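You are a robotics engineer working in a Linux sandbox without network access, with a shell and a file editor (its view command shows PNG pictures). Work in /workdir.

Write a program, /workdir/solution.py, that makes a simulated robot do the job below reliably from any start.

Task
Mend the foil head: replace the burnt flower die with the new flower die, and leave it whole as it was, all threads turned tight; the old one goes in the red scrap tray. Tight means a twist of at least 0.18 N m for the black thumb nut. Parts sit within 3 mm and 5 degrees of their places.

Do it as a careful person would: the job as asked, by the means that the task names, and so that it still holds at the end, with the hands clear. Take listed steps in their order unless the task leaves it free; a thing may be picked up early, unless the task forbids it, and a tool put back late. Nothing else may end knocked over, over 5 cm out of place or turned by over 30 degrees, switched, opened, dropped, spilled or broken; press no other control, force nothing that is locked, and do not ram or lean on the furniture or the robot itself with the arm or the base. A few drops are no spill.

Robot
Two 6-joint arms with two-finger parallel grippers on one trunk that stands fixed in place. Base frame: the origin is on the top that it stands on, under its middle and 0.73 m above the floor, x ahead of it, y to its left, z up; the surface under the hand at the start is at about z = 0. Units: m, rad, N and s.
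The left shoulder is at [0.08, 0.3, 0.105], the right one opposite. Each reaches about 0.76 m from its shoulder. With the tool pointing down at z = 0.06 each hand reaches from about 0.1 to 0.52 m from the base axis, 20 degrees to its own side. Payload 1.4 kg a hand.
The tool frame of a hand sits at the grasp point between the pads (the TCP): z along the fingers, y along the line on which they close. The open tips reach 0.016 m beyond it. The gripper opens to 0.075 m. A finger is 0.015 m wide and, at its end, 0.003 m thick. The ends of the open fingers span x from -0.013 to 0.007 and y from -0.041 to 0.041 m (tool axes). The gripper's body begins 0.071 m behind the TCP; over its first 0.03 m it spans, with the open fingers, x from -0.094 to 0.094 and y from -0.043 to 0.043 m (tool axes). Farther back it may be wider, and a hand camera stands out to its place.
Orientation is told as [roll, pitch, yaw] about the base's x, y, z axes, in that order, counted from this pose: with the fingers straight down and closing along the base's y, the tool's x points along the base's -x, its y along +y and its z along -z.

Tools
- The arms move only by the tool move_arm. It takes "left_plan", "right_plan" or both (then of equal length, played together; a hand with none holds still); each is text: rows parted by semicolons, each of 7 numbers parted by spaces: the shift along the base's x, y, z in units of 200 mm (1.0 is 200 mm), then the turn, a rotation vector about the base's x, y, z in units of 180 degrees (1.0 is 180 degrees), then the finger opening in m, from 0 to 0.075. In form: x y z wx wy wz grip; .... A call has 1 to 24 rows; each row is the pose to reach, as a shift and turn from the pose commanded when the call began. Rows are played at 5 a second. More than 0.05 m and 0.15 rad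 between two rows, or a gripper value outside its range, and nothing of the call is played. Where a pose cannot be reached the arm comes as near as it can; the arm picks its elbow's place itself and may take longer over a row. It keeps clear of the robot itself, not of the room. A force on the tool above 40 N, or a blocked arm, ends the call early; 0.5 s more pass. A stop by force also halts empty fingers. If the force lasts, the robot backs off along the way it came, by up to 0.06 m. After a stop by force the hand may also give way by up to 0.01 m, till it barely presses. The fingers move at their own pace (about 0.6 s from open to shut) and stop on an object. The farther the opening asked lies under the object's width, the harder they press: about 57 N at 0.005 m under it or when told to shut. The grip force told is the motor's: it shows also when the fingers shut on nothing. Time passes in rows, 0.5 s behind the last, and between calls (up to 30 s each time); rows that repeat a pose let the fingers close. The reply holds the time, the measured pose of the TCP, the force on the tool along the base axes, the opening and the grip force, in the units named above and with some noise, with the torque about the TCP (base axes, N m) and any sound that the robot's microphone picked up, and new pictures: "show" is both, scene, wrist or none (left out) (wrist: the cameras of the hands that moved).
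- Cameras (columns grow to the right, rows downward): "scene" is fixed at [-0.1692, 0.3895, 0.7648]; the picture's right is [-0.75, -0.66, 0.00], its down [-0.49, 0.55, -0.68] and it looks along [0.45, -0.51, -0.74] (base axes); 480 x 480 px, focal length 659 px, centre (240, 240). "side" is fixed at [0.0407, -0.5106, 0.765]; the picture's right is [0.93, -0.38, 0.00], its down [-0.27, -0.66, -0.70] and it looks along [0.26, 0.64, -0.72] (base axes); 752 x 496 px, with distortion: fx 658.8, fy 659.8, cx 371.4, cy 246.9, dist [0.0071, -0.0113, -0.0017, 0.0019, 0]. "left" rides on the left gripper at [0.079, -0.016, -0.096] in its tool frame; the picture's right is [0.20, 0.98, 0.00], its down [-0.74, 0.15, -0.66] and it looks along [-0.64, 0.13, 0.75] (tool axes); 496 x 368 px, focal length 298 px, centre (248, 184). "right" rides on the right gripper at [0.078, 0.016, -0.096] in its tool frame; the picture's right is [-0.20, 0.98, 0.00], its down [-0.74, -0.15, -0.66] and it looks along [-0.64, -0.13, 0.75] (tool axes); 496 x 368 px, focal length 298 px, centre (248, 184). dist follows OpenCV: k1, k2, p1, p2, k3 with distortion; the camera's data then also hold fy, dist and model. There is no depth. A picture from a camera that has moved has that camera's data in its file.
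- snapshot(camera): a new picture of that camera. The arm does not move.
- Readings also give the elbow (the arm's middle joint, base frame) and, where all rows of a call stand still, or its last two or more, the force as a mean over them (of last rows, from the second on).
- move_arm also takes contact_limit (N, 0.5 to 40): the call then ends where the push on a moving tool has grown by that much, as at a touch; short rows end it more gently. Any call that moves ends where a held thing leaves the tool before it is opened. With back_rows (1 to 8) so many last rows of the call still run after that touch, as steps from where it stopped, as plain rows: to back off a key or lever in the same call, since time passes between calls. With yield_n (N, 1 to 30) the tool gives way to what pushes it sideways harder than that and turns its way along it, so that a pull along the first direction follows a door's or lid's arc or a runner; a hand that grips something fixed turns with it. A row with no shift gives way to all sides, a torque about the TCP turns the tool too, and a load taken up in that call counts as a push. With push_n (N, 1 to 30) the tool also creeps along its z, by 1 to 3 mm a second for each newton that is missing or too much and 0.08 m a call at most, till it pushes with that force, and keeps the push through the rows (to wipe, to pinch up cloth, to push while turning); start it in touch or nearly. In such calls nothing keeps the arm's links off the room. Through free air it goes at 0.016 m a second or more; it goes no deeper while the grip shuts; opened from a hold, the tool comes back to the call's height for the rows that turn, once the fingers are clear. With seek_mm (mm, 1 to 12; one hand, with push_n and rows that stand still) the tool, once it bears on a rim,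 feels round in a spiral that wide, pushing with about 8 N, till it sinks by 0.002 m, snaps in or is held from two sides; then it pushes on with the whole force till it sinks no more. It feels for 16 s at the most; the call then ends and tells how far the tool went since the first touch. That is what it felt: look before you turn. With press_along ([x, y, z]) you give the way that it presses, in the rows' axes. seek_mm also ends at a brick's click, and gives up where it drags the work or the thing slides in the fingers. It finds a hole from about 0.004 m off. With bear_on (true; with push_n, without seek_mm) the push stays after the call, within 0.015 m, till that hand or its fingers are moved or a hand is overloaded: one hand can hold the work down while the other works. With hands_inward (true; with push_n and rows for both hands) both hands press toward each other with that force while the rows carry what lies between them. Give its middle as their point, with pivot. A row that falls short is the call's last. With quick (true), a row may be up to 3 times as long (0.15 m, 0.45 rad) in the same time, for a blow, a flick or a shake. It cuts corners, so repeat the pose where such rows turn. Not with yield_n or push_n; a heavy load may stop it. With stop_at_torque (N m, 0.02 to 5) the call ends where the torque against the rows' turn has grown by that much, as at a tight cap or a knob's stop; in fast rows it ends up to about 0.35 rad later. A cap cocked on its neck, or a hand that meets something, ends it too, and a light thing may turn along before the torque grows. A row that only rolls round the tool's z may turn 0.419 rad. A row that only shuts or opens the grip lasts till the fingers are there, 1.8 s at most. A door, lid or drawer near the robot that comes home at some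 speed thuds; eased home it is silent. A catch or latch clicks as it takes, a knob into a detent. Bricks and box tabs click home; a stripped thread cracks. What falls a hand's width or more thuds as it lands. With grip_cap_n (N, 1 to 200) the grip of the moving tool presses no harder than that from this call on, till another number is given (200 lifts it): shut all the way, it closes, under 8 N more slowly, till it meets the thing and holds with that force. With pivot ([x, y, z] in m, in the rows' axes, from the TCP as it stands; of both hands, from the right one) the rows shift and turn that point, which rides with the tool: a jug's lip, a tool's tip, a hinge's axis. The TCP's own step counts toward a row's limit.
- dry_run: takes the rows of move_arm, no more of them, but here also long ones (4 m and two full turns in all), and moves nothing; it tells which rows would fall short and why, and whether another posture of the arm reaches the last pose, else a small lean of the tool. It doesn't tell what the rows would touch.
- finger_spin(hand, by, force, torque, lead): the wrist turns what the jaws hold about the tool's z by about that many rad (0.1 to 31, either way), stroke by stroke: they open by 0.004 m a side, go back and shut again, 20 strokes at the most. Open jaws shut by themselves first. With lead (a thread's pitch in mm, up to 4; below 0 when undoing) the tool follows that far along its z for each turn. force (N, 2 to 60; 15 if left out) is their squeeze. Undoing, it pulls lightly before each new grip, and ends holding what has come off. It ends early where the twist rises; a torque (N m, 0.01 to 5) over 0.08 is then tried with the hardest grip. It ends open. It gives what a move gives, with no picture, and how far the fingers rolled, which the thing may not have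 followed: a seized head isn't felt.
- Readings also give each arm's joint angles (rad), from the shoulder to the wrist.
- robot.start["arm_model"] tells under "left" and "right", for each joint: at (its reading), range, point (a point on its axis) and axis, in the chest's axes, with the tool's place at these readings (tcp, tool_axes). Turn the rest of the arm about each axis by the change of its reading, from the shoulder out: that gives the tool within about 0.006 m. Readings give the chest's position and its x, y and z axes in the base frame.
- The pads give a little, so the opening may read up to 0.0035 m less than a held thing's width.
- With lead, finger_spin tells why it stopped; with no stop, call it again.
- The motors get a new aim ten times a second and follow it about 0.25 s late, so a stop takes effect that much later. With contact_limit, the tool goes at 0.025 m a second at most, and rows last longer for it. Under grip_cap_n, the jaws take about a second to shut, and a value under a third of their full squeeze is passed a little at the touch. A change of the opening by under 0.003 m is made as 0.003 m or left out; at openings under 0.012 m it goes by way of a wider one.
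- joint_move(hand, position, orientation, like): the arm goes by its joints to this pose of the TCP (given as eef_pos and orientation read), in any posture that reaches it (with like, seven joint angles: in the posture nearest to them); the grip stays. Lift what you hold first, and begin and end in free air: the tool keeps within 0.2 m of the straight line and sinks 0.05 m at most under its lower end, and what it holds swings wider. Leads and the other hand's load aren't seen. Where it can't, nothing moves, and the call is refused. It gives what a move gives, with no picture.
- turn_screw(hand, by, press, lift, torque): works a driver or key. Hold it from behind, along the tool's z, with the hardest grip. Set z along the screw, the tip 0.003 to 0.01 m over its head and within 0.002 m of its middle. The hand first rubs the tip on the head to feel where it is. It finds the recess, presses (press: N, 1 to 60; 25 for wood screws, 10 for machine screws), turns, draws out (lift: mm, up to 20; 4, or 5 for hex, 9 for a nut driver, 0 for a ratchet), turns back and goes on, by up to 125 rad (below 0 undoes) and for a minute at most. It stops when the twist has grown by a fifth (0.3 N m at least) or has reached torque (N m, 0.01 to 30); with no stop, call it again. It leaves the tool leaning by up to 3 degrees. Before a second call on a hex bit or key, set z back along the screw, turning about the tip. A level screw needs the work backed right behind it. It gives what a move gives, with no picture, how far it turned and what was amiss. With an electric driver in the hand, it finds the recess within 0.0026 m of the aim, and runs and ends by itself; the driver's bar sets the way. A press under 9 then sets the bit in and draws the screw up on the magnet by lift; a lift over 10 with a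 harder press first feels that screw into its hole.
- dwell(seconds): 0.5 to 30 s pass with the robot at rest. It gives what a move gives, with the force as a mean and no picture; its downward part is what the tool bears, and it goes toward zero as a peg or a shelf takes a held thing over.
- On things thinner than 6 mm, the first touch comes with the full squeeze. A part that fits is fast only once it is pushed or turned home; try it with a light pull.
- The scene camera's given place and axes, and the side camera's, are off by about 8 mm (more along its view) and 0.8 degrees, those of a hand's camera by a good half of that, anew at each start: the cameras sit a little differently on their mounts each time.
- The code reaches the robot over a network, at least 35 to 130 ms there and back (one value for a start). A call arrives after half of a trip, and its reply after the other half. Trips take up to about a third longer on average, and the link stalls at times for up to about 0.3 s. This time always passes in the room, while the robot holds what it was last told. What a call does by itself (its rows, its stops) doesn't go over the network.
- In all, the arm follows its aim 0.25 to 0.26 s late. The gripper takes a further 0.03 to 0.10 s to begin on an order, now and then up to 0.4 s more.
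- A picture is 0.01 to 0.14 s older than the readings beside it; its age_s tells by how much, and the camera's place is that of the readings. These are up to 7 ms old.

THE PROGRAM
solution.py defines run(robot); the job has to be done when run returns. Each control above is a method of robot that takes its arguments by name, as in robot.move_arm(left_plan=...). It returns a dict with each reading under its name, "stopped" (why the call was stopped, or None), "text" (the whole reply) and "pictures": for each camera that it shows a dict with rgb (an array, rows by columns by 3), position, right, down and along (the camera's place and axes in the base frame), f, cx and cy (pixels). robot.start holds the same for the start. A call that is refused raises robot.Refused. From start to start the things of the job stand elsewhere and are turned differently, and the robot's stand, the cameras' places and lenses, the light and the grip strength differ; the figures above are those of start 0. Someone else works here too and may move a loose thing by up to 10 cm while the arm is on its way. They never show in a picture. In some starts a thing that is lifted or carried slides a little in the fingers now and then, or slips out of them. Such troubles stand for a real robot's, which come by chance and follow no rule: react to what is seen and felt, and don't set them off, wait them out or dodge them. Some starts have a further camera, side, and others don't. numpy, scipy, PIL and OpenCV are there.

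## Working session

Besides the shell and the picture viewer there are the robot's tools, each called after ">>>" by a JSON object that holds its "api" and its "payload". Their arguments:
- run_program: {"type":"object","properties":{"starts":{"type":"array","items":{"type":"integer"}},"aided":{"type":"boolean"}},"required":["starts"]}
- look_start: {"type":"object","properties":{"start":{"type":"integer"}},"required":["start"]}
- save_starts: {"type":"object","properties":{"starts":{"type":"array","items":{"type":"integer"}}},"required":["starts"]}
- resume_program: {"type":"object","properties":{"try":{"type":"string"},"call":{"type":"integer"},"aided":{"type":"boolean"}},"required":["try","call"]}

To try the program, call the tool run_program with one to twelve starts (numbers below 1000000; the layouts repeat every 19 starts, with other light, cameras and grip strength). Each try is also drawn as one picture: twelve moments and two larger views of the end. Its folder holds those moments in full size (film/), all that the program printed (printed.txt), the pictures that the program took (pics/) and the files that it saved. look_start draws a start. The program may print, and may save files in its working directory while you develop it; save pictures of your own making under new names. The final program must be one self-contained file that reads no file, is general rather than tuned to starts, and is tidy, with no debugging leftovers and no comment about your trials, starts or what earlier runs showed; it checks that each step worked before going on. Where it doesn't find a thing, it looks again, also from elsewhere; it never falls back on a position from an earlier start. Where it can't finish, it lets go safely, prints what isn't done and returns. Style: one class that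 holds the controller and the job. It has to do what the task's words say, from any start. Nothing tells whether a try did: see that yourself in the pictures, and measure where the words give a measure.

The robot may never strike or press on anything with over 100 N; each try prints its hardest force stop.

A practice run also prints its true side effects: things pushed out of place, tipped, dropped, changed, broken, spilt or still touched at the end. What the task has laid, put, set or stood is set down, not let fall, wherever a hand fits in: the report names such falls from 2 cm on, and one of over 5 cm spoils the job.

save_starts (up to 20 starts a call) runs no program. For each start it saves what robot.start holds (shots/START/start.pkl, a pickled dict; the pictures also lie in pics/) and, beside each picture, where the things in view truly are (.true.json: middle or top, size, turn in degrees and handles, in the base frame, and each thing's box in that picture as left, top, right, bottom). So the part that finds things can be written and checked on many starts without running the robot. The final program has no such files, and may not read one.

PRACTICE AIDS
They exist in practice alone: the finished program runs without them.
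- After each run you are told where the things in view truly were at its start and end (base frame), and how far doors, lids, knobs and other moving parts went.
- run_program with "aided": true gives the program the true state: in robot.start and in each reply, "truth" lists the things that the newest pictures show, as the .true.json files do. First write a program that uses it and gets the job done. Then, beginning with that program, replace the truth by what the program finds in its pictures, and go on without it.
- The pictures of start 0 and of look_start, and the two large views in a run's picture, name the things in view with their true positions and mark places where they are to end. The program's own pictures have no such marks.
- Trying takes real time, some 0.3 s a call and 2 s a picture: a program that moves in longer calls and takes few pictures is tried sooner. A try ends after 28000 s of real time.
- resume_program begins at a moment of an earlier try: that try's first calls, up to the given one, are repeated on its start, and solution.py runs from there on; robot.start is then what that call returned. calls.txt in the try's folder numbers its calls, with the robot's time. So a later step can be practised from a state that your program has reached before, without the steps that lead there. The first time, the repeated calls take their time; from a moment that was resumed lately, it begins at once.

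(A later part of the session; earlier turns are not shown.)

```bash
cd /workdir && cat src/g_hand.py src/h_main.py; cat dev/hooks.py dev/e10.py
```

```text
    # ---- gripping and setting down

    @staticmethod
    def opening_for(part):
        return NUT_OPENING if part.kind is NUT and part.where == "head" else min(OPEN, part.kind.width + 0.03)

    def grasp_for(self, hand, part):
        """The best tool pose to grip a part from. A part that has fallen over is taken leaning towards its axis."""
        sort, options = part.kind, []
        body = gripper_points(self.opening_for(part))
        for i, lean in itertools.product(range(sort.turns), np.linspace(-MOST_LEAN, MOST_LEAN, 5)):
            across, axis = part.pose[:3, :3] @ turn(UP * 2 * np.pi * i / sort.turns)[:, 1], part.pose[:3, 2]
            if abs(across[2]) > 0.75:
                continue
            down = (across * across[2] - UP) / np.sqrt(1 - across[2] ** 2)
            pitch = np.arctan2(np.cross(axis, down) @ across, -axis @ down)
            along = turn(across * lean) @ down
            place = apply(part.pose, UP * sort.waist) - along * (sort.grip - sort.waist)
            grasp = frame(np.c_[np.cross(across, along), across, along], place)
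            lift = max(0, -self.clearance(apply(grasp, body), 3 * MM, part))
            cost = (abs(self.roll_of(hand, grasp)) + 4 * abs(across[2]) + 300 * lift
                    + 4 * (abs(lean) if abs(pitch) < 0.5 else abs(wrap(pitch - lean)))
                    + 30 * self.crowding(apply(grasp, body)) + (sort.turns == 2 and part.gripped not in (None, i)))
            options.append((cost, len(options), i, raised(grasp, lift)))
        for _, _, i, grasp in sorted(options):
            if self.reaches(hand, grasp):
                part.gripped = i if part.where == "head" else part.gripped
                return grasp
        raise RuntimeError(f"the {part.name} lies where the {hand} hand cannot grip it")

    def close_on(self, hand, part):
        """Shut the fingers, which turns and shifts the part to lie square between them."""
        hold = inv(self.believed(hand)) @ part.pose
        self.set_grip(hand, 0.0)
        self.note("closed", part.name, self.gap(hand) / MM)
        if not -4 * MM < self.gap(hand) - part.kind.width < 3 * MM:
            if part.where != "head" or self.gap(hand) < part.kind.width:
                part.where = "lost"
            raise RuntimeError(f"the fingers missed the {part.name}")
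        turns = part.kind.turns
        across = max((hold[:3, :3] @ turn(UP * 2 * np.pi * i / turns)[:, 1] for i in range(turns)), key=lambda way: way[1])
        axes = Rotation.align_vectors([(0, 1, 0)], [across])[0].as_matrix() @ hold[:3, :3]
        waist = apply(hold, UP * part.kind.waist) * (1, 0, 1)
        self.arms[hand].hold = frame(axes, waist - axes[:, 2] * part.kind.waist)

    def take(self, hand, part):
        arm = self.arms[hand]
        arm.held, arm.rests, arm.bare_trim, part.where = part, 0, arm.trim, "hand"
        self.retrim(hand, arm.trim + np.r_[UP * part.kind.sag, 0, 0, 0])

    def part_with(self, hand, where):
        """Note that the held part is no longer carried, and give it."""
        arm = self.arms[hand]
        part, arm.held, arm.rests = arm.held, None, 2
        part.pose, part.where = self.believed(hand) @ arm.hold, where
        self.retrim(hand, arm.bare_trim)
        return part

    def let_go(self, hand, where):
        part = self.part_with(hand, where)
        self.play(hand, [self.read_pose(hand)])
        self.set_grip(hand, min(OPEN, part.kind.width + 0.022))
        return part

    def held_pose(self, hand):
        return self.believed(hand) @ self.arms[hand].hold

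    def pick_up(self, hand, part):
        self.set_grip(hand, self.opening_for(part))
        for lift in (0.055, 0.025):
            self.travel(hand, raised(self.grasp_for(hand, part), lift))
            self.sight_thing(hand, part)
        grasp = self.grasp_for(hand, part)
        self.travel(hand, raised(grasp, 0.022))
        self.move(hand, raised(grasp, 5 * MM))
        self.settle(hand, raised(grasp, 3.5 * MM), 2 * MM)
        before = part.pose
        self.sight_thing(hand, part)
        grasp[:2, 3] += part.pose[:2, 3] - before[:2, 3]
        self.shake(hand, [raised(grasp, z * MM) for z in (2, 1, 0, -1, -1)], 1.3, 0.8)
        self.note("grasp", offset(self.believed(hand), grasp) * MD)
        self.close_on(hand, part)
        self.take(hand, part)
        self.move(hand, raised(self.believed(hand), 0.016))
        self.sight_hold(hand)

    def tool_for(self, hand, pose):
        """The easiest tool pose that puts the held part at this pose, or at one that looks the same."""
        arm = self.arms[hand]
        turns = arm.held.kind.turns
        tools = [spun(pose, 2 * np.pi * i / turns) @ inv(arm.hold) for i in range(turns)]
        return min(enumerate(tools), key=lambda item: abs(self.roll_of(hand, item[1])) + (turns == 2) * item[0])[1]

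    def tool_to_stand(self, hand, pose):
        """The tool pose that stands the held part at this pose, or leans it as far that way as the hand can."""
        arm, options = self.arms[hand], []
        sort = arm.held.kind
        for i in range(sort.turns if sort.turns == 2 or tilt_of(pointing_down(0 * UP) @ arm.hold) < 0.3 else 12):
            tool = spun(pose, 2 * np.pi * i / (sort.turns if sort.turns == 2 or tilt_of(pointing_down(0 * UP) @ arm.hold) < 0.3 else 12)) @ inv(arm.hold)
            excess = np.arccos(np.clip(-tool[2, 2], -1, 1)) - MOST_LEAN
            if excess > 0:
                hinge = np.cross(UP, tool[:3, 2])
                tool = nudge(tool, np.r_[0, 0, 0, excess * hinge / norm(hinge)])
                tool = raised(tool, pose[2, 3] - apply(tool @ arm.hold, sort.model.points)[:, 2].min())
            body = apply(tool, gripper_points(self.opening_for(arm.held)))
            cost = abs(self.roll_of(hand, tool)) + 30 * self.crowding(body) + 100 * max(0, -self.clearance(body, 5 * MM))
            options.append((cost, i, tool))
        return next((tool for _, _, tool in sorted(options) if self.reaches(hand, tool)), min(options)[2])

    def set_down(self, hand, pose, where="loose"):
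        """Lower the held part until it is borne, let go, and see that it stands there."""
        self.travel(hand, raised(self.tool_to_stand(hand, pose), 0.013))
        self.sight_hold(hand)
        tool = self.tool_to_stand(hand, pose)
        self.travel(hand, raised(tool, 0.013))
        for steps in ((9, 6, 4, 2, 0, -2, -4, -6), (-7, -9, -11, -13)):
            self.shake(hand, [raised(tool, z * MM) for z in steps], 1.3, 0.8)
            above = self.believed(hand)[2, 3] - tool[2, 3]
            if above < 2.5 * MM:
                break
        self.note("down", offset(self.believed(hand), tool) * MD)
        if above > 9 * MM:
            self.leeway = np.minimum(self.leeway, norm(TABLE[..., :2] - pose[:2, 3], axis=-1))
            raise RuntimeError(f"something is in the way of the {self.arms[hand].held.name}")
        part = self.let_go(hand, where)
        part.pose = flat((*part.pose[:2, 3], pose[2, 3]), yaw_of(part.pose))
        self.move(hand, raised(self.believed(hand), 0.05))
        self.sight_thing(hand, part)

    def free_spot(self, part, hands):
        """The nearest bare place, with room for the fingers, that these hands reach."""
        sort, spots = part.kind, []
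        room = np.array([0.008, 0.022]) + sort.half if sort.turns == 2 else np.full(2, sort.width / 2 + 0.022)
        area = sort.hull[sort.hull[:, 2] == 0] * (*(room / sort.half), 0)
        area = np.vstack([area, area / 2])
        turned = np.radians([0, 30, -30, 60, -60, 90] if sort.turns == 2 else [0])
        for x, y, angle in itertools.product(np.arange(0.1, 0.42, 0.01), np.arange(-0.5, 0.5, 0.02), turned):
            spot = flat((x, y, 0), yaw_of(self.head.pose) + angle)
            if norm((x, y)) > 0.15 and all(0.19 < self.radius(hand, spot) < REACH - 0.01 for hand in hands):
                cramped = max(0, 0.1 - self.leeway[cell_of(spot[:3, 3])])
                spots.append((apart(spot, part.pose) + 0.03 * abs(angle) + 8 * cramped, len(spots), spot))
        kept = [other for other in self.parts if other.spot is not None and other is not part]
        for _, _, spot in sorted(spots):
            points = apply(spot, area)
            if (self.leeway[cell_of(points)].min() > 0.012 and not self.ground(points, 0.012, part).any()
                    and not any(heights(other.kind, other.spot, points, 0.016).any() for other in kept)):
                return spot
        raise RuntimeError(f"there is no room to lay the {part.name} down")

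    def lay_down(self, hand, *other_hands):
        """Put the held part on the table, where the other hand too reaches it if that is asked."""
        part = self.arms[hand].held
        part.pose = self.held_pose(hand)
        spot, part.spot = self.free_spot(part, [hand, *other_hands]), None
        self.set_down(hand, spot)

    def hand_between(self, start, goal):
        """The hand that reaches both places, if there is one."""
        hands = sorted(SIDE, key=lambda hand: self.radius(hand, goal))
        return next((hand for hand in hands if self.radius(hand, goal) < max(REACH, self.radius(hands[0], goal) + MM)
                     and self.radius(hand, start) < REACH + 0.01), None)

    def grip(self, hand, part):
        (self.take_off if part.where == "head" else self.pick_up)(self.use(hand), part)
        return hand

    def fetch(self, part, goal):
        """Get a part, upright, into a hand that reaches the goal; by way of the table if need be."""
        for _ in range(4):
            hand = self.hand_between(part.pose, goal)
            if hand and (part.where == "head" or self.lies_flat(part.pose)):
                return self.grip(hand, part)
            self.lay_down(self.grip(hand or self.nearest_hand(part.pose), part), hand or self.nearest_hand(goal))
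        raise RuntimeError(f"the {part.name} cannot be got into the right hand")

    # ---- work on the head

    def seat_of(self, part):
        return self.head.pose @ part.seat

    @staticmethod
    def entry_of(part):
        """The height at which a part meets its pocket or its studs."""
        return POCKET_TOP if part.kind is DIE else STUD_TOP

    def approach(self, hand, poses):
        """Look at the head from these poses, so that the hand knows its way there."""
        seen = []
        for pose in poses:
            self.travel(hand, pose)
            seen.append(self.sight_head(hand))
        if not any(seen):
            raise RuntimeError("the head cannot be made out")

    def take_off(self, hand, part):
        self.set_grip(hand, self.opening_for(part))
        if part.kind is NUT:
            self.unscrew(hand, part)
        else:
            grasp = self.grasp_for(hand, part)
            self.approach(hand, [at_height(grasp, z) for z in (0.105, 0.09)])
            self.move(hand, raised(grasp, 5 * MM))
            for lift in (0.5, 1.5, 2.5):
                self.settle(hand, raised(grasp, lift * MM))
                self.sight_head(hand)
                if self.believed(hand)[2, 3] > grasp[2, 3] - MM:
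                    break
            self.note("grasp", offset(self.believed(hand), grasp) * MD)
            self.close_on(hand, part)
            self.take(hand, part)
        self.lift_clear(hand)
        self.sight_hold(hand)

    def lift_clear(self, hand):
        """Draw the held part straight up out of the pocket or off the studs."""
        rise = self.entry_of(self.arms[hand].held) + 0.012 - self.held_pose(hand)[2, 3]
        if rise > 0:
            self.move(hand, raised(self.believed(hand), rise), 0.004)
        if self.held_pose(hand)[2, 3] < self.entry_of(self.arms[hand].held) + 2 * MM:
            raise RuntimeError(f"the {self.arms[hand].held.name} does not come off")

    def put_on(self, hand, part):
        """Lower the held part into its pocket or over its studs; a nut is left in the fingers, ready to be turned."""
        arm, seat, entry = self.arms[hand], self.seat_of(part), self.entry_of(part)
        rest = THREAD_START if part.kind is NUT else seat[2, 3]

        def tool(z, aside=(0, 0)):
            pose = flat((*(seat[:2, 3] + aside), z), yaw_of(seat))
            if part.kind is not NUT:
                return self.tool_for(hand, pose)
            return spun(pose, self.bearing(hand, pose) + STROKE - yaw_of(pose @ inv(arm.hold))) @ inv(arm.hold)

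        for attempt in range(5):
            aside = 1.5 * MM * (attempt > 1) * np.array([np.cos(2.1 * attempt), np.sin(2.1 * attempt)])
            for height, go in ((entry + 0.012, self.travel), (entry + 0.005, self.settle)):
                go(hand, tool(height, aside))
                if not self.sight_hold(hand) or tilt_of(pointing_down(0 * UP) @ arm.hold) > 0.2:
                    raise RuntimeError(f"the {part.name} sits askew in the fingers")
                if part.kind.turns > 2:
                    self.sight_head(hand, 0.6)
            self.tell(part)
            if self.press_home(hand, lambda z, stir: tool(z, aside + stir), entry + 0.004, rest):
                return
            self.lift_clear(hand)
        raise RuntimeError(f"the {part.name} does not go on")

    def press_home(self, hand, tool, height, rest):
        """Go down in stages as long as the part follows; where it hangs, stir it round under a light push."""
        stuck = 0
        while stuck < 3:
            goal = max(height - (0.007 if stuck else 0.013), rest - 0.005 - stuck * 2 * MM)
            steps = np.r_[np.linspace(height, goal, 9)[1:], goal] if not stuck else np.full(11, goal)
            stir = [stuck * 1.8 * MM * np.array([np.cos(angle), np.sin(angle)]) for angle in np.arange(len(steps)) * 0.7]
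            self.shake(hand, [tool(z, aside) for z, aside in zip(steps, stir[:-1] + [0])])
            before, height = height, self.held_pose(hand)[2, 3]
            self.note("pressed", stuck, height / MM, np.array(self.reading[hand + "_wrist_force"]))
            if height < rest + 2.8 * MM:
                return True
            stuck = 0 if height < before - (2 if stuck else 6.5) * MM else stuck + 1
        return False

    def check_seated(self, hand, part):
        """See from above that a part sits in its place."""
        self.move(hand, at_height(self.believed(hand), 0.1 if part.kind is NUT else 0.09))
        view = self.sight_head(hand)
        found = self.on_seat(view, part) if view else Record(score=0.0)
        self.note("seated", part.name, found.score, *([offset(found.pose, self.seat_of(part)) * MD] if found.score else []))
        self.tell(part)
        if found.score < 0.45 or found.pose[2, 3] > self.seat_of(part)[2, 3] + 2.5 * MM or tilt_of(found.pose) > 0.07:
            part.where = "lost"
            raise RuntimeError(f"the {part.name} does not sit in its place")

    # ---- turning the nuts

    def nut_grasp(self, hand, nut, roll):
        return pointing_down(nut.pose[:3, 3] + UP * NUT.grip, self.bearing(hand, nut.pose) + roll)

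    def roll_over_nut(self, hand, nut, end, lift=0.0, **options):
        start = self.roll_of(hand, self.believed(hand))
        rolls = np.linspace(start, end, int(abs(end - start) / 0.135) + 2)[1:]
        return self.follow(hand, [raised(self.nut_grasp(hand, nut, roll), lift) for roll in rolls], **options)

    def reach_nut(self, hand, nut, roll):
        self.set_grip(hand, NUT_OPENING)
        self.approach(hand, [at_height(self.nut_grasp(hand, nut, turned), 0.104) for turned in (0, -roll, 0, roll)])
        self.move(hand, self.nut_grasp(hand, nut, roll))
        self.settle(hand, self.nut_grasp(hand, nut, roll), 3 * MM)
        self.close_on(hand, nut)

    def grip_anew(self, hand, nut, roll):
        self.set_grip(hand, NUT_OPENING)
        self.roll_over_nut(hand, nut, roll)
        self.close_on(hand, nut)

    def unscrew(self, hand, nut):
        self.reach_nut(hand, nut, -STROKE)
        for _ in range(24):
            self.roll_over_nut(hand, nut, STROKE)
            nut.pose = at_height(nut.pose, min(nut.pose[2, 3] + STROKE / np.pi * PITCH, THREAD_START))
            if nut.pose[2, 3] > THREAD_START - 1.5 * MM and self.comes_up(hand, nut):
                return
            self.grip_anew(hand, nut, -STROKE)
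        raise RuntimeError("a thumb nut does not come off")

    def comes_up(self, hand, nut):
        """Try the gripped nut with a light pull, and take it if it comes."""
        start = self.believed(hand)
        self.take(hand, nut)
        self.move(hand, raised(start, 0.012), 0.004)
        self.note("pull", (self.believed(hand)[2, 3] - start[2, 3]) / MM)
        if self.believed(hand)[2, 3] > start[2, 3] + 0.006:
            return True
        pose = nut.pose
        self.part_with(hand, "head").pose = pose
        self.play(hand, [self.command_for(hand, start)[0]])
        return False

    def screw_down(self, hand, nut):
        """Run the gripped nut down its stud and turn it tight."""
        seat = self.seat_of(nut)
        for stroke in range(26):
            stopped = not self.roll_over_nut(hand, nut, -STROKE, -2 * MM, stop_at_torque=0.2)
            nut.pose = at_height(seat, max(nut.pose[2, 3] - (not stopped) * STROKE / np.pi * PITCH, seat[2, 3]))
            if stopped or nut.pose[2, 3] <= seat[2, 3]:
                first = self.tighten(hand, nut)
                if first > TWIST_AIM or first > 0.1 and max(first, self.tighten(hand, nut)) > TWIST_LEAST:
                    self.set_grip(hand, NUT_OPENING)
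                    return
            self.grip_anew(hand, nut, STROKE)
        raise RuntimeError("a thumb nut does not get tight")

    def tighten(self, hand, nut):
        """Turn the nut on in small steps; gives the twist that it took, beyond the wrist's own friction."""
        def twist_at(roll):
            self.play(hand, [self.command_for(hand, self.nut_grasp(hand, nut, roll))[0]] * 3)
            return self.reading[hand + "_torque"][2]

        self.set_grip(hand, NUT_OPENING)
        self.roll_over_nut(hand, nut, 0.8)
        friction = np.mean([twist_at(roll) for roll in np.arange(0.7, 0.3, -0.07)][2:])
        self.close_on(hand, nut)
        twists = [0.0]
        for roll in np.arange(0.28, -0.45, -0.035):
            twists.append(twist_at(roll) - friction)
            if min(twists[-2:]) > TWIST_AIM - 0.03 and np.mean(twists[-2:]) > TWIST_AIM:
                break
        self.note("tighten", friction, np.array(twists) * 10)
        return np.convolve(twists, [0.5, 0.5]).max()

    # ---- the job

    def get_ready(self):
        for hand, arm in self.arms.items():
            if arm.mount is None:
                self.calibrate_camera(hand)
                self.settle(hand, self.believed(hand))
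                arm.trim = np.zeros(6)
        for thing in (self.head, self.tray, *self.parts):
            thing.where = "lost"
        self.find_things()
        if not all(self.hand_between(self.head.pose, thing.pose) for thing in (self.tray, self.new_die)):
            self.old_die.spot = self.free_spot(self.old_die, SIDE)
        for part in self.stack[1:]:
            part.spot = self.free_spot(part, [self.nearest_hand(part.pose)])

    def lay_aside(self, part):
        while part.where != "loose" or not self.lies_flat(part.pose):
            self.lay_down(self.grip(self.nearest_hand(part.pose), part))

    def in_tray(self, part):
        return (abs(apply(inv(self.tray.pose), apply(part.pose, UP * DIE.waist))[:2]) < TRAY.half - 0.012).all()

    def scrap(self, part):
        if self.tray.where == "lost":
            self.locate(self.tray)
        hand = self.fetch(part, self.tray.pose)
        self.travel(hand, raised(self.tool_to_stand(hand, self.tray.pose), TRAY.height + 0.015))
        self.sight_thing(hand, self.tray)
        self.set_down(hand, raised(self.tray.pose, 4 * MM), "tray")
        part.spot = None

    def build_in(self, part):
        seat, hand = self.seat_of(part), None
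        if part.where != "head" or part.kind is not NUT and part.pose[2, 3] > seat[2, 3] + 2.5 * MM:
            hand = self.fetch(part, seat)
            self.put_on(hand, part)
            if part.kind is NUT:
                self.part_with(hand, "head").pose = at_height(seat, THREAD_START)
                self.play(hand, [self.read_pose(hand)])
            else:
                self.let_go(hand, "head")
        elif part.kind is NUT:
            hand = self.use(self.nearest_hand(seat))
            self.reach_nut(hand, part, STROKE)
        if part.kind is NUT:
            self.screw_down(hand, part)
        part.pose = seat
        if hand:
            self.check_seated(hand, part)

    def recover(self):
        """After a mishap: put down what is held, and get the empty hands up out of the work."""
        for hand, arm in self.arms.items():
            if arm.held:
                if apart(self.held_pose(hand), self.seat_of(arm.held)) < 0.01:
                    self.lift_clear(hand)
                self.lay_down(hand)
                continue
            if arm.grip == 0 and self.gap(hand) > 5 * MM:
                self.set_grip(hand, min(OPEN, self.gap(hand) + 0.018))
            if self.believed(hand)[2, 3] < 0.1:
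                self.move(hand, at_height(self.believed(hand), 0.105))
            self.set_grip(hand, OPEN)

    def persist(self, step, *part):
        for attempt in range(TRIES):
            try:
                if attempt:
                    self.recover()
                for lost in (thing for thing in part if thing.where == "lost"):
                    self.locate(lost)
                return step(*part)
            except RuntimeError as error:
                trouble = error
                self.note("TROUBLE", trouble)
                print(f"Mishap: {trouble}.")
        raise trouble

    def mend(self):
        steps = [("finding the head, the tray and the new die", self.get_ready)]
        steps += [(f"taking off the {part.name}", self.lay_aside, part) for part in (*self.nuts, self.guide, self.frame)]
        steps += [("putting the burnt die in the tray", self.scrap, self.old_die)]
        steps += [(f"fitting the {part.name}", self.build_in, part) for part in (self.new_die, *self.stack[1:])]
        try:
            while steps:
                self.persist(*steps[0][1:])
                steps.pop(0)
            print("Done: the head is whole with the new die, both nuts are tight, and the burnt die is in the tray.")
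        except RuntimeError as trouble:
            print(f"Given up, as {trouble}. Not done: {'; '.join(step[0] for step in steps)}.")
        self.withdraw()

    def withdraw(self):
        """End with both hands empty, open and clear of the work."""
        for _ in range(3):
            try:
                self.recover()
                for hand in SIDE:
                    self.park(hand)
                return
            except RuntimeError as trouble:
                print(f"Mishap: {trouble}.")




# ======== development hooks
import pickle, traceback, time as _time
MD=np.array([1e3,1e3,1e3,57.3,57.3,57.3])
def draw(view,items,sc=2,gamma=.7):
    im=cv2.resize((255*(view.rgb/255.)**gamma).astype(np.uint8),None,fx=sc,fy=sc,interpolation=cv2.INTER_CUBIC)
    for j,(m,T) in enumerate(items):
        _,uv,_=visible_edges(view,m,T,[it for i,it in enumerate(items) if i!=j])
        for u,v in (uv+.5)*sc-.5: cv2.circle(im,(int(round(u*4)),int(round(v*4))),3,[(0,255,0),(255,0,255),(0,255,255)][j%3],-1,cv2.LINE_AA,2)
    return im
class Dev(FoilHeadMender):
    def __init__(s,robot):
        s.log=[('start',{},robot.start)];s.out=open('notes.txt','w');s.views={};s.last={};s.nshow=0;super().__init__(robot)
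    def call(s,control,**k):
        o=super().call(control,**k);s.log.append((control,k,o))
        if control not in('snapshot','dry_run'):
            h=k.get('hand') or ('left' if 'left_plan' in k else 'right')
            extra=[l for l in o['text'].split('\n') if not l.startswith(('left_','right_','chest','t:','stops so far','stopped')) and 'joints allow' not in l]
            if extra or o['stopped']: s.note('  !',control,h,o['stopped'],extra)
        return o
    def look(s,*a,**k):
        v=super().look(*a,**k);s.views[len(s.log)-1]=(v.pose,getattr(v,'tool',None),np.packbits(v.open));return v
    def note(s,*a):
        def f(x):
            if isinstance(x,np.ndarray): return '['+' '.join('%.1f'%v for v in x.ravel())+']'
            return '%.3g'%x if isinstance(x,(float,np.floating)) else str(x)
        print(len(s.log)-1,*map(f,a),file=s.out,flush=True)
    def state(s,h,tag=''):
        r=s.reading;T=s.believed(h)
        s.note(tag,h,'t',int(r['t']),T[:3,3]*1e3,'yaw',np.degrees(yaw_of(T)),'tilt',np.degrees(T[:2,2]),'F',np.array(r[h+'_wrist_force']),'gap',r[h+'_finger_gap']*1e3,r[h+'_finger_force'])
    def show(s,view,items):
        n=len(s.log)-1;s.nshow=s.nshow+1 if s.last.get('show')==n else 0;s.last['show']=n
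        cv2.imwrite('v%03d%s.jpg'%(n,'abcdefghijklmnopqrstuvwxyz'[s.nshow%26] if s.nshow else ''),draw(view,items)[...,::-1])
    def true(s,name):
        for n,k,o in s.log[::-1]:
            l=[t for t in o.get('truth') or [] if name in t['name'] and 'centre' in t]
            if l: return l
        return []
    def tell(s,part):
        name={'new die':'new flower','burnt die':'burnt'}.get(part.name,part.name)
        s.note('   truth',[(t['centre'],t['yaw'],t['tilt']) for t in s.true(name)])
    def save(s):
        pickle.dump(s.log,open('log.pkl','wb'));pickle.dump(s.views,open('views.pkl','wb'))
    def find_things(s):
        super().find_things()
        np.save('leeway.npy',s.leeway)
        for t,n in ((s.head,'guide'),(s.tray,'tray'),(s.new_die,'new flower')):
            tr=s.true(n)
            if tr: s.note('init',t.name,(t.pose[:2,3]-tr[0]['centre'][:2])*1e3,np.degrees(wrap(yaw_of(t.pose)-np.radians(tr[0]['yaw']),2*np.pi/t.kind.turns)))
    def get_ready(s):
        super().get_ready()
        s.note('spots',[(p.name,(p.spot[:2,3]*1e3).round().tolist(),round(np.degrees(yaw_of(p.spot)))) for p in s.parts if p.spot is not None])
def run(robot):
    d=Dev(robot)
    try: d.mend()
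    except Exception: d.note(traceback.format_exc());print(traceback.format_exc()[-200:])
    finally: d.save()
```

```bash
cd /workdir && ls runs | tail -8; cut -c1-220 runs/017_start29/notes.txt | head -220; cat dev/ov.py dev/lib.py
```

```text
014_start7
015_start10
015_start13
015_start17
015_start4
016_start13
017_start23
017_start29
2 mount left 0.927 [-2.1 1.8 4.0]
3 settle left [-0.1 -0.2 -1.1 0.0 0.3 -0.1]
5 mount right 0.986 [0.5 4.5 0.3]
6 settle right [-0.6 0.6 -0.5 -0.1 0.0 0.1]
9 travel left [250.0 330.0 150.0] top 150 miss [-1.3 0.4 -1.1 -0.2 0.1 0.4]
11 travel left [250.0 330.0 150.0] top 151 miss [0.7 -1.1 -0.1 0.1 -0.2 -0.6]
13 travel left [250.0 330.0 150.0] top 150 miss [-0.3 -1.1 -1.1 0.1 0.3 -0.7]
15 travel left [250.0 130.0 150.0] top 151 miss [2.0 -0.6 1.0 0.2 -0.4 -0.4]
17 travel left [250.0 130.0 150.0] top 150 miss [-0.5 -0.1 0.6 -0.4 -0.0 0.3]
19 travel left [250.0 330.0 150.0] top 150 miss [1.3 -0.3 -1.0 -0.1 -0.0 0.3]
20 travel right [250.0 -330.0 150.0] top 150 miss [0.5 0.6 -0.4 0.0 0.0 -0.5]
22 travel right [250.0 -330.0 150.0] top 150 miss [-1.4 -0.2 2.0 -0.1 -0.4 0.8]
24 travel right [250.0 -330.0 150.0] top 150 miss [0.9 0.3 -1.4 -0.1 0.2 0.8]
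26 travel right [250.0 -130.0 150.0] top 151 miss [1.2 1.0 1.4 0.0 -0.5 0.1]
28 travel right [250.0 -130.0 150.0] top 150 miss [-0.4 0.0 0.1 -0.2 -0.2 -0.2]
29 found foil head [(None, np.float64(0.57), [259.0, 25.0, -1.0]), (None, np.float64(0.62), [265.0, 29.0, -2.0]), ('left', np.float64(0.74), [257.0, 4.0, 5.0]), ('left', np.float64(0.67), [261.0, 8.0, 6.0]), ('right', np
29 first left 0.742 1130
29 first left 0.67 962
29 first right 0.678 1241
29 first right 0.612 1004
29 found scrap tray [(None, np.float64(0.7), [259.0, 269.0, -10.0]), (None, np.float64(0.74), [261.0, 265.0, -10.0]), ('left', np.float64(0.69), [244.0, 262.0, -0.0]), ('left', np.float64(0.84), [261.0, 250.0, -9.0]), ('
29 found new die [(None, np.float64(0.52), [211.0, -177.0, -1.0]), ('left', np.float64(0.74), [208.0, -201.0, -4.0])]
29 init foil head [2.5 -11.4] -0.469
29 init scrap tray [6.8 -5.4] 0.032
29 init new die [1.7 -2.1] 0.4
29 spots [('die frame', [160.0, 0.0], 90), ('foil guide', [360.0, 40.0], 90), ('thumb nut', [350.0, -100.0], 90), ('thumb nut', [180.0, 140.0], 90)]
31 travel right [261.9 -55.4 104.0] top 151 miss [-0.0 0.1 0.2 -0.1 0.1 0.5]
32 head right 0.632 999 [1.6 -1.2 -1.3 0.0 0.1 -0.2]
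33 travel right [261.9 -55.4 104.0] top 104 miss [1.0 1.8 2.1 0.4 -0.4 0.8]
34 head right 0.644 776 [-3.0 -0.9 -0.3 0.2 -1.3 0.3]
35 travel right [261.9 -55.4 104.0] top 104 miss [-1.0 0.6 0.1 -0.0 0.1 -0.4]
36 head right 0.629 981 [-0.4 0.8 -0.1 -0.1 0.2 0.2]
37 travel right [261.9 -55.4 104.0] top 104 miss [0.4 1.3 2.8 0.4 -0.6 -0.3]
38 head right 0.621 622 [-0.9 -0.5 -1.2 0.1 -0.1 0.2]
40 settle right [0.3 -1.2 -0.1 -0.1 0.1 -0.1]
41 closed thumb nut 24.8
46 closed thumb nut 24.5
50 closed thumb nut 24.8
54 closed thumb nut 24.8
58 closed thumb nut 24.5
62 closed thumb nut 24.8
66 closed thumb nut 24.8
70 closed thumb nut 24.5
74 closed thumb nut 24.8
78 closed thumb nut 24.8
82 closed thumb nut 24.5
86 closed thumb nut 24.8
88 pull 0.363
92 closed thumb nut 24.8
94 pull 0.847
98 closed thumb nut 24.5
100 pull 11.2
102 hold thumb nut 0.593 54 [-1.7 -0.5 1.5 -0.2 1.6 0.0] [-1.2 -0.5 24.7]
104 travel right [348.2 -100.4 37.7] top 100 miss [-0.6 -0.8 -2.4 -0.3 0.2 0.0]
105 hold thumb nut 0.813 54 [-0.1 -0.1 0.3 -0.0 0.2 0.0] [-1.3 -0.6 25.1]
106 travel right [348.0 -100.4 38.0] top 40.1 miss [1.3 0.5 -0.1 0.0 -0.4 0.1]
107 down [1.5 1.2 1.4 0.5 -0.5 0.1]
111 part thumb nut 0.7 0.7 98 [-1.2 -2.0 -1.5 0.9 -1.3 4.9]
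113 travel right [250.0 -330.0 150.0] top 150 miss [1.5 0.6 -1.5 0.1 0.2 -0.3]
115 travel left [263.0 72.6 104.0] top 150 miss [-0.3 -0.5 -0.0 0.4 0.3 0.1]
116 head left 0.69 961 [2.0 1.7 -0.1 0.0 0.1 0.1]
117 travel left [263.0 72.6 104.0] top 104 miss [2.4 -0.9 1.4 -0.6 -0.3 0.4]
118 head left 0.667 585 [-1.7 -0.6 -1.0 0.7 0.0 -0.0]
119 travel left [263.0 72.6 104.0] top 104 miss [-0.6 -1.0 0.1 0.2 0.2 -0.5]
120 head left 0.685 961 [0.4 0.6 -0.0 0.1 0.0 0.1]
121 travel left [263.0 72.6 104.0] top 104 miss [-1.0 -2.2 0.0 -0.2 -0.1 -0.5]
122 head left 0.716 810 [0.4 2.6 -0.8 0.1 -0.2 -0.2]
124 settle left [-0.9 1.1 -0.5 -0.0 0.3 -0.1]
125 closed thumb nut 24.5
131 closed thumb nut 24.8
136 closed thumb nut 24.8
141 closed thumb nut 24.5
145 closed thumb nut 24.8
149 closed thumb nut 24.8
153 closed thumb nut 24.5
157 closed thumb nut 24.8
163 closed thumb nut 24.5
169 closed thumb nut 24.8
173 closed thumb nut 24.8
179 closed thumb nut 24.5
182 pull 0.526
186 closed thumb nut 24.8
189 pull 0.583
193 closed thumb nut 24.8
195 pull 10.9
197 hold thumb nut 0.773 55 [0.1 0.3 -0.2 0.2 0.4 -0.0] [-1.4 0.3 24.4]
198 dry left 4 every row is in reach
199 travel left [178.9 141.2 37.4] top 99.5 miss [0.7 -3.3 0.2 -0.9 0.1 -0.0]
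200 hold thumb nut 0.826 55 [0.6 -0.2 -0.6 -0.0 0.1 0.0] [-0.9 0.1 23.8]
201 dry left 2 every row is in reach
202 travel left [179.4 140.8 36.7] top 37.1 miss [0.8 -0.6 0.2 -0.1 -0.0 0.0]
203 down [-0.4 0.2 1.7 0.0 -0.2 0.1]
207 part thumb nut 0.827 0.827 99 [-0.6 0.4 2.6 -0.4 0.1 -0.8]
209 travel left [262.5 8.6 105.0] top 105 miss [-1.1 0.9 0.7 0.4 0.1 -0.3]
210 head left 0.694 663 [-0.5 -0.1 -0.1 -0.1 -0.7 -0.1]
211 travel left [262.5 8.6 90.0] top 104 miss [0.3 -2.7 -1.8 -0.4 -0.2 -0.1]
212 head left 0.665 663 [-0.5 0.3 -0.5 -0.1 0.1 -0.2]
214 settle left [-0.9 0.6 -2.8 0.5 0.2 0.1]
215 settle left [-0.8 -0.1 -0.3 0.0 -0.1 0.2]
216 head left 0.648 611 [0.8 0.5 -0.8 0.1 0.3 0.0]
216 grasp [-0.2 0.3 -0.3 0.0 0.0 0.2]
217 closed foil guide 51.5
219 hold foil guide 0.674 240 [-0.0 0.1 0.2 -0.4 -0.1 0.3] [-0.4 0.1 18.9]
220 travel left [360.0 40.3 31.9] top 94.2 miss [0.7 1.6 -3.4 0.5 -0.3 0.4]
221 hold foil guide 0.723 238 [0.1 -0.1 -0.1 0.3 -0.1 0.1] [-0.2 0.0 18.7]
222 travel left [360.0 40.1 31.7] top 35.3 miss [1.2 -1.0 -1.9 0.2 -0.4 -0.6]
223 down [0.6 -1.6 2.3 -0.7 -0.1 -0.2]
227 part foil guide 0.71 0.71 272 [-0.2 0.1 -1.7 -0.2 -0.7 0.0]
229 travel left [262.5 8.6 105.0] top 105 miss [-2.8 2.4 1.5 0.6 0.2 -0.3]
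230 head left 0.692 425 [0.1 -0.7 -0.7 -0.4 -0.3 0.0]
231 travel left [262.5 8.6 90.0] top 103 miss [-0.5 -1.0 -1.3 -0.2 -0.0 -0.2]
232 head left 0.687 455 [-0.2 0.7 -0.4 -0.2 -0.0 0.1]
234 settle left [-0.4 1.0 0.7 0.0 0.0 0.1]
235 head left 0.692 470 [0.8 0.6 0.4 -0.1 0.1 0.1]
235 grasp [0.0 1.2 1.4 -0.0 0.1 0.1]
236 closed die frame 57.6
238 hold die frame 0.668 180 [0.1 -0.0 0.0 0.2 0.1 0.1] [-1.1 -0.0 19.4]
239 dry left 2 every row is in reach
240 travel left [159.9 1.2 32.4] top 95.2 miss [1.4 -0.8 0.8 -0.7 -0.2 -0.4]
241 hold die frame 0.685 179 [0.2 -0.1 -0.2 0.3 0.2 0.0] [-1.0 -0.1 19.2]
242 dry left 2 every row is in reach
243 travel left [160.0 1.1 32.2] top 32.2 miss [0.7 -1.1 1.0 -0.7 -0.4 0.2]
244 down [-0.2 -0.3 2.2 -0.2 0.1 0.0]
248 part die frame 0.761 0.761 199 [-0.2 0.1 2.3 0.1 0.8 0.0]
250 travel left [262.5 8.6 105.0] top 105 miss [-0.5 1.9 -2.2 0.7 0.4 0.3]
251 head left 0.657 634 [-1.1 -0.9 0.6 0.3 0.0 -0.2]
252 travel left [262.5 8.6 90.0] top 107 miss [1.8 -0.1 -3.5 -0.1 -0.2 -0.1]
253 head left 0.612 628 [-0.9 0.5 0.2 0.2 0.4 0.0]
255 settle left [-0.0 0.0 -0.6 0.0 -0.0 0.1]
256 head left 0.65 605 [-0.5 -0.2 0.1 0.1 -0.1 -0.1]
256 grasp [-0.2 -0.1 -0.0 0.0 -0.1 0.1]
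257 closed burnt die 31.7
259 hold burnt die 0.511 212 [0.5 0.1 1.5 0.5 2.5 -0.2] [0.6 0.1 31.5]
260 dry left 4 every row is in reach
262 travel left [259.1 249.0 76.5] top 107 miss [-1.8 -0.4 -4.1 -0.7 0.1 0.2]
263 part scrap tray 0.492 0.492 136 [-1.1 -1.1 -3.8 0.4 -2.6 -2.2]
263 TROUBLE the scrap tray is not where it was
264 dry left 2 every row is in reach
265 travel left [259.2 259.6 44.5] top 80.6 miss [0.6 0.3 -4.6 -0.4 -0.2 0.6]
266 hold burnt die 0.687 212 [0.1 -0.1 -0.3 0.1 -0.1 0.2] [0.7 0.0 31.3]
267 dry left 2 every row is in reach
268 travel left [259.3 259.6 44.2] top 49.1 miss [0.6 1.1 -4.3 -0.3 -0.1 -0.4]
270 down [0.5 -1.0 3.6 0.2 -0.4 -0.2]
274 part burnt die 0.697 0.697 305 [-1.1 0.1 2.7 0.5 0.5 -0.4]
276 travel left [263.5 248.6 135.0] top 135 miss [-1.4 0.2 -0.0 -0.3 0.2 0.1]
277 looked scrap tray left 0.781 [256.2 248.1 -5.0] 0.627
277    truth [([0.253, 0.255, 0.015], -74.0, 0)]
279 dry left 2 every row is in reach
280 travel left [259.6 258.7 85.0] top 135 miss [2.3 0.5 -1.9 -0.3 -0.4 0.3]
281 part burnt die 0.699 0.699 318 [0.2 0.7 2.2 0.2 0.2 0.0]
282 dry left 2 every row is in reach
283 travel left [259.9 259.2 55.0] top 86.2 miss [2.1 0.9 -0.5 -0.3 -0.3 0.6]
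284 part burnt die 0.692 0.692 281 [-0.1 -0.1 1.5 0.6 0.2 0.2]
285 dry left 2 every row is in reach
286 travel left [259.8 258.9 52.0] top 55.1 miss [0.2 1.2 -2.1 -0.2 0.0 -0.2]
288 settle left [-0.1 -0.7 1.1 0.2 -0.0 0.0]
289 part burnt die 0.709 0.709 281 [-0.8 -0.3 1.9 0.6 2.2 0.3]
290 grasp [-0.5 -0.9 0.9 0.3 -0.1 -0.1]
291 closed burnt die 31.7
293 hold burnt die 0.686 208 [0.2 0.2 -0.4 0.1 2.6 -0.0] [-0.2 0.2 30.5]
294 dry left 2 every row is in reach
295 travel left [254.7 247.4 75.4] top 75.4 miss [-2.9 0.1 -3.0 -0.4 0.9 -0.1]
296 part scrap tray 0.455 0.455 137 [0.4 -2.3 -5.7 -1.9 -2.2 -1.3]
296 TROUBLE the scrap tray is not where it was
297 dry left 2 every row is in reach
298 travel left [258.4 239.8 43.4] top 78.4 miss [0.3 -1.3 -2.9 -0.4 -0.5 0.1]
299 hold burnt die 0.685 209 [-0.1 -0.0 0.1 0.0 -0.0 0.0] [-0.3 0.2 30.6]
300 dry left 2 every row is in reach
301 travel left [258.3 239.7 43.5] top 46.4 miss [1.4 -0.3 -1.9 -0.4 -0.4 -0.5]
302 down [1.2 0.2 1.4 0.3 -0.4 -0.1]
306 part burnt die 0.715 0.715 305 [-0.8 1.0 0.0 0.3 0.1 -0.6]
307 travel left [262.9 246.3 135.0] top 135 miss [-1.5 0.5 -0.1 -0.2 0.3 -0.1]
308 looked scrap tray left 0.498 [271.2 251.4 -6.1] 0.971
309 travel left [248.6 207.9 135.0] top 135 miss [-1.8 -0.0 -1.1 -0.3 0.2 0.2]
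310 looked scrap tray left 0.734 [256.9 247.8 -7.6] 3.02
310    truth [([0.253, 0.255, 0.015], -74.0, 0)]
312 dry left 3 every row is in reach
313 travel left [260.6 241.3 85.0] top 136 miss [0.7 0.2 -0.1 -0.3 -0.1 -0.5]
314 part burnt die 0.728 0.728 318 [-0.5 -0.1 0.9 0.2 0.1 0.0]
315 dry left 2 every row is in reach
316 travel left [260.1 241.2 55.0] top 84.9 miss [0.5 -1.1 -0.5 -0.4 -0.4 0.2]
317 part burnt die 0.696 0.696 281 [0.3 0.1 0.2 0.2 0.1 0.2]
318 dry left 2 every row is in reach
319 travel left [260.4 241.2 52.0] top 55.5 miss [0.7 0.8 -1.1 -0.2 -0.1 -0.5]
321 settle left [-1.3 -0.3 -0.3 0.2 -0.2 0.1]
322 part burnt die 0.707 0.707 281 [-1.0 -0.5 0.6 0.6 2.1 0.2]
323 grasp [0.5 -0.1 0.1 0.3 0.1 0.1]
324 closed burnt die 31.7
326 hold burnt die 0.659 208 [-0.4 0.2 -0.2 0.2 2.3 0.1] [-0.0 0.2 29.9]
327 dry left 2 every row is in reach
328 travel left [255.9 247.2 74.9] top 74.9 miss [-3.9 0.9 -3.0 -0.5 0.5 0.0]
329 part scrap tray 0.59 0.59 135 [-1.8 -0.6 -2.4 1.9 0.4 0.7]
330 dry left 2 every row is in reach
331 travel left [254.1 246.7 46.9] top 77.8 miss [0.1 0.2 -5.0 -0.5 -0.1 -0.5]
332 hold burnt die 0.663 208 [0.0 -0.0 -0.1 0.1 -0.0 0.1] [0.0 0.1 29.7]
333 dry left 2 every row is in reach
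334 travel left [254.2 246.7 46.7] top 51.9 miss [0.6 -0.2 -3.4 -0.6 -0.5 0.4]
335 down [0.5 1.1 0.8 0.7 0.2 -0.3]
339 part burnt die 0.682 0.682 293 [1.0 0.4 -4.0 0.4 0.1 0.1]
340 travel left [250.0 330.0 150.0] top 150 miss [-1.3 1.0 0.1 -0.2 0.0 -0.0]
342 dry right 3 every row is in reach
343 travel right [209.7 -189.1 85.0] top 151 miss [-0.8 0.9 -1.9 -0.5 0.4 -0.2]
344 part new die 0.0368 0 324 [11.0 -21.2 14.4 1.0 -1.0 -3.6]
344 TROUBLE the new die is not where it was
348 travel right [228.7 -175.1 135.0] top 135 miss [0.1 0.2 1.2 0.0 -0.5 0.4]
349 Traceback (most recent call last):
  File "solution.py", line 1575, in run
    try: d.mend()
         ~~~~~~^^
  File "solution.py", line 1501, in mend
    self.persist(*steps[0][1:])
    ~~~~~~~~~~~~^^^^^^^^^^^^^^^
  File "solution.py", line 1486, in persist
    self.locate(lost)
    ~~~~~~~~~~~^^^^^^
  File "solution.py", line 1048, in locate
    if count < 3 and self.may_be_seated(thing) and apart(thing.pose, self.seat_of(thing)) < 0.03:
                     ~~~~~~~~~~~~~~~~~~^^^^^^^
  File "solution.py", line 1029, in may_be_seated
    return part.seat[2, 3] > 0 and all(
import sys
from PIL import Image
from mont import montage
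run=sys.argv[1]
it=[(i,Image.open(f'/workdir/runs/{run}/v{i.zfill(3) if i.isdigit() else i[:-1].zfill(3)+i[-1]}.jpg')) for i in sys.argv[2].split(',')]
montage(it,'/tmp/m.png',int(sys.argv[3]) if len(sys.argv)>3 else 3,float(sys.argv[4]) if len(sys.argv)>4 else .5)
import glob,pickle,sys
for f in sorted(glob.glob('/workdir/src/[a-d]_*.py')): exec(open(f).read())
sys.path.insert(0,'/workdir/dev')
from mont import montage
def load(run): return pickle.load(open(f'/workdir/runs/{run}/log.pkl','rb'))
def pic(log,i): return list(log[i][2]['pictures'].items())[0]
def draw(view,items,sc=2,gamma=.7):
    im=cv2.resize((255*(view.rgb/255.)**gamma).astype(np.uint8),None,fx=sc,fy=sc,interpolation=cv2.INTER_CUBIC)
    for j,(m,T) in enumerate(items):
        _,uv,_=visible_edges(view,m,T,[it for i,it in enumerate(items) if i!=j])
        for u,v in (uv+.5)*sc-.5: cv2.circle(im,(int(round(u*4)),int(round(v*4))),3,[(0,255,0),(255,0,255),(0,255,255)][j%3],-1,cv2.LINE_AA,2)
    return im
def rect(view,T,origin,ex,ey,w,h,res=8,gamma=.6,grid=5):
    u,v=np.meshgrid((np.arange(int(w*res))+.5)/res-w/2,h/2-(np.arange(int(h*res))+.5)/res)
    P=(np.array(origin,float)+u[...,None]*ex+v[...,None]*ey)*MM
    px=project(view,apply(T,P)).astype(np.float32)
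    im=cv2.remap((255*(view.rgb/255.)**gamma).astype(np.uint8),px,None,cv2.INTER_CUBIC)
    for a in range(-200,200,grid):
        for b in range(-200,200,grid):
            cv2.circle(im,(int((a+w/2)*res),int((h/2-b)*res)),2 if a%10==0 and b%10==0 else 1,(0,255,0) if (a or b) else (255,0,0),-1)
    return im
def views(run):
    log=load(run);out={}
    for i,(pose,tool,op) in pickle.load(open(f'/workdir/runs/{run}/views.pkl','rb')).items():
        v=make_view(pic(log,i)[1],pose);v.tool=tool;v.open=op if op.ndim==2 else np.unpackbits(op).reshape(v.open.shape);out[i]=v
    return out
```

```bash
cd /workdir/dev && python3 ov.py 017_start29 263,296,329,308,344,310 3 0.5
```

```text
(no output)
```

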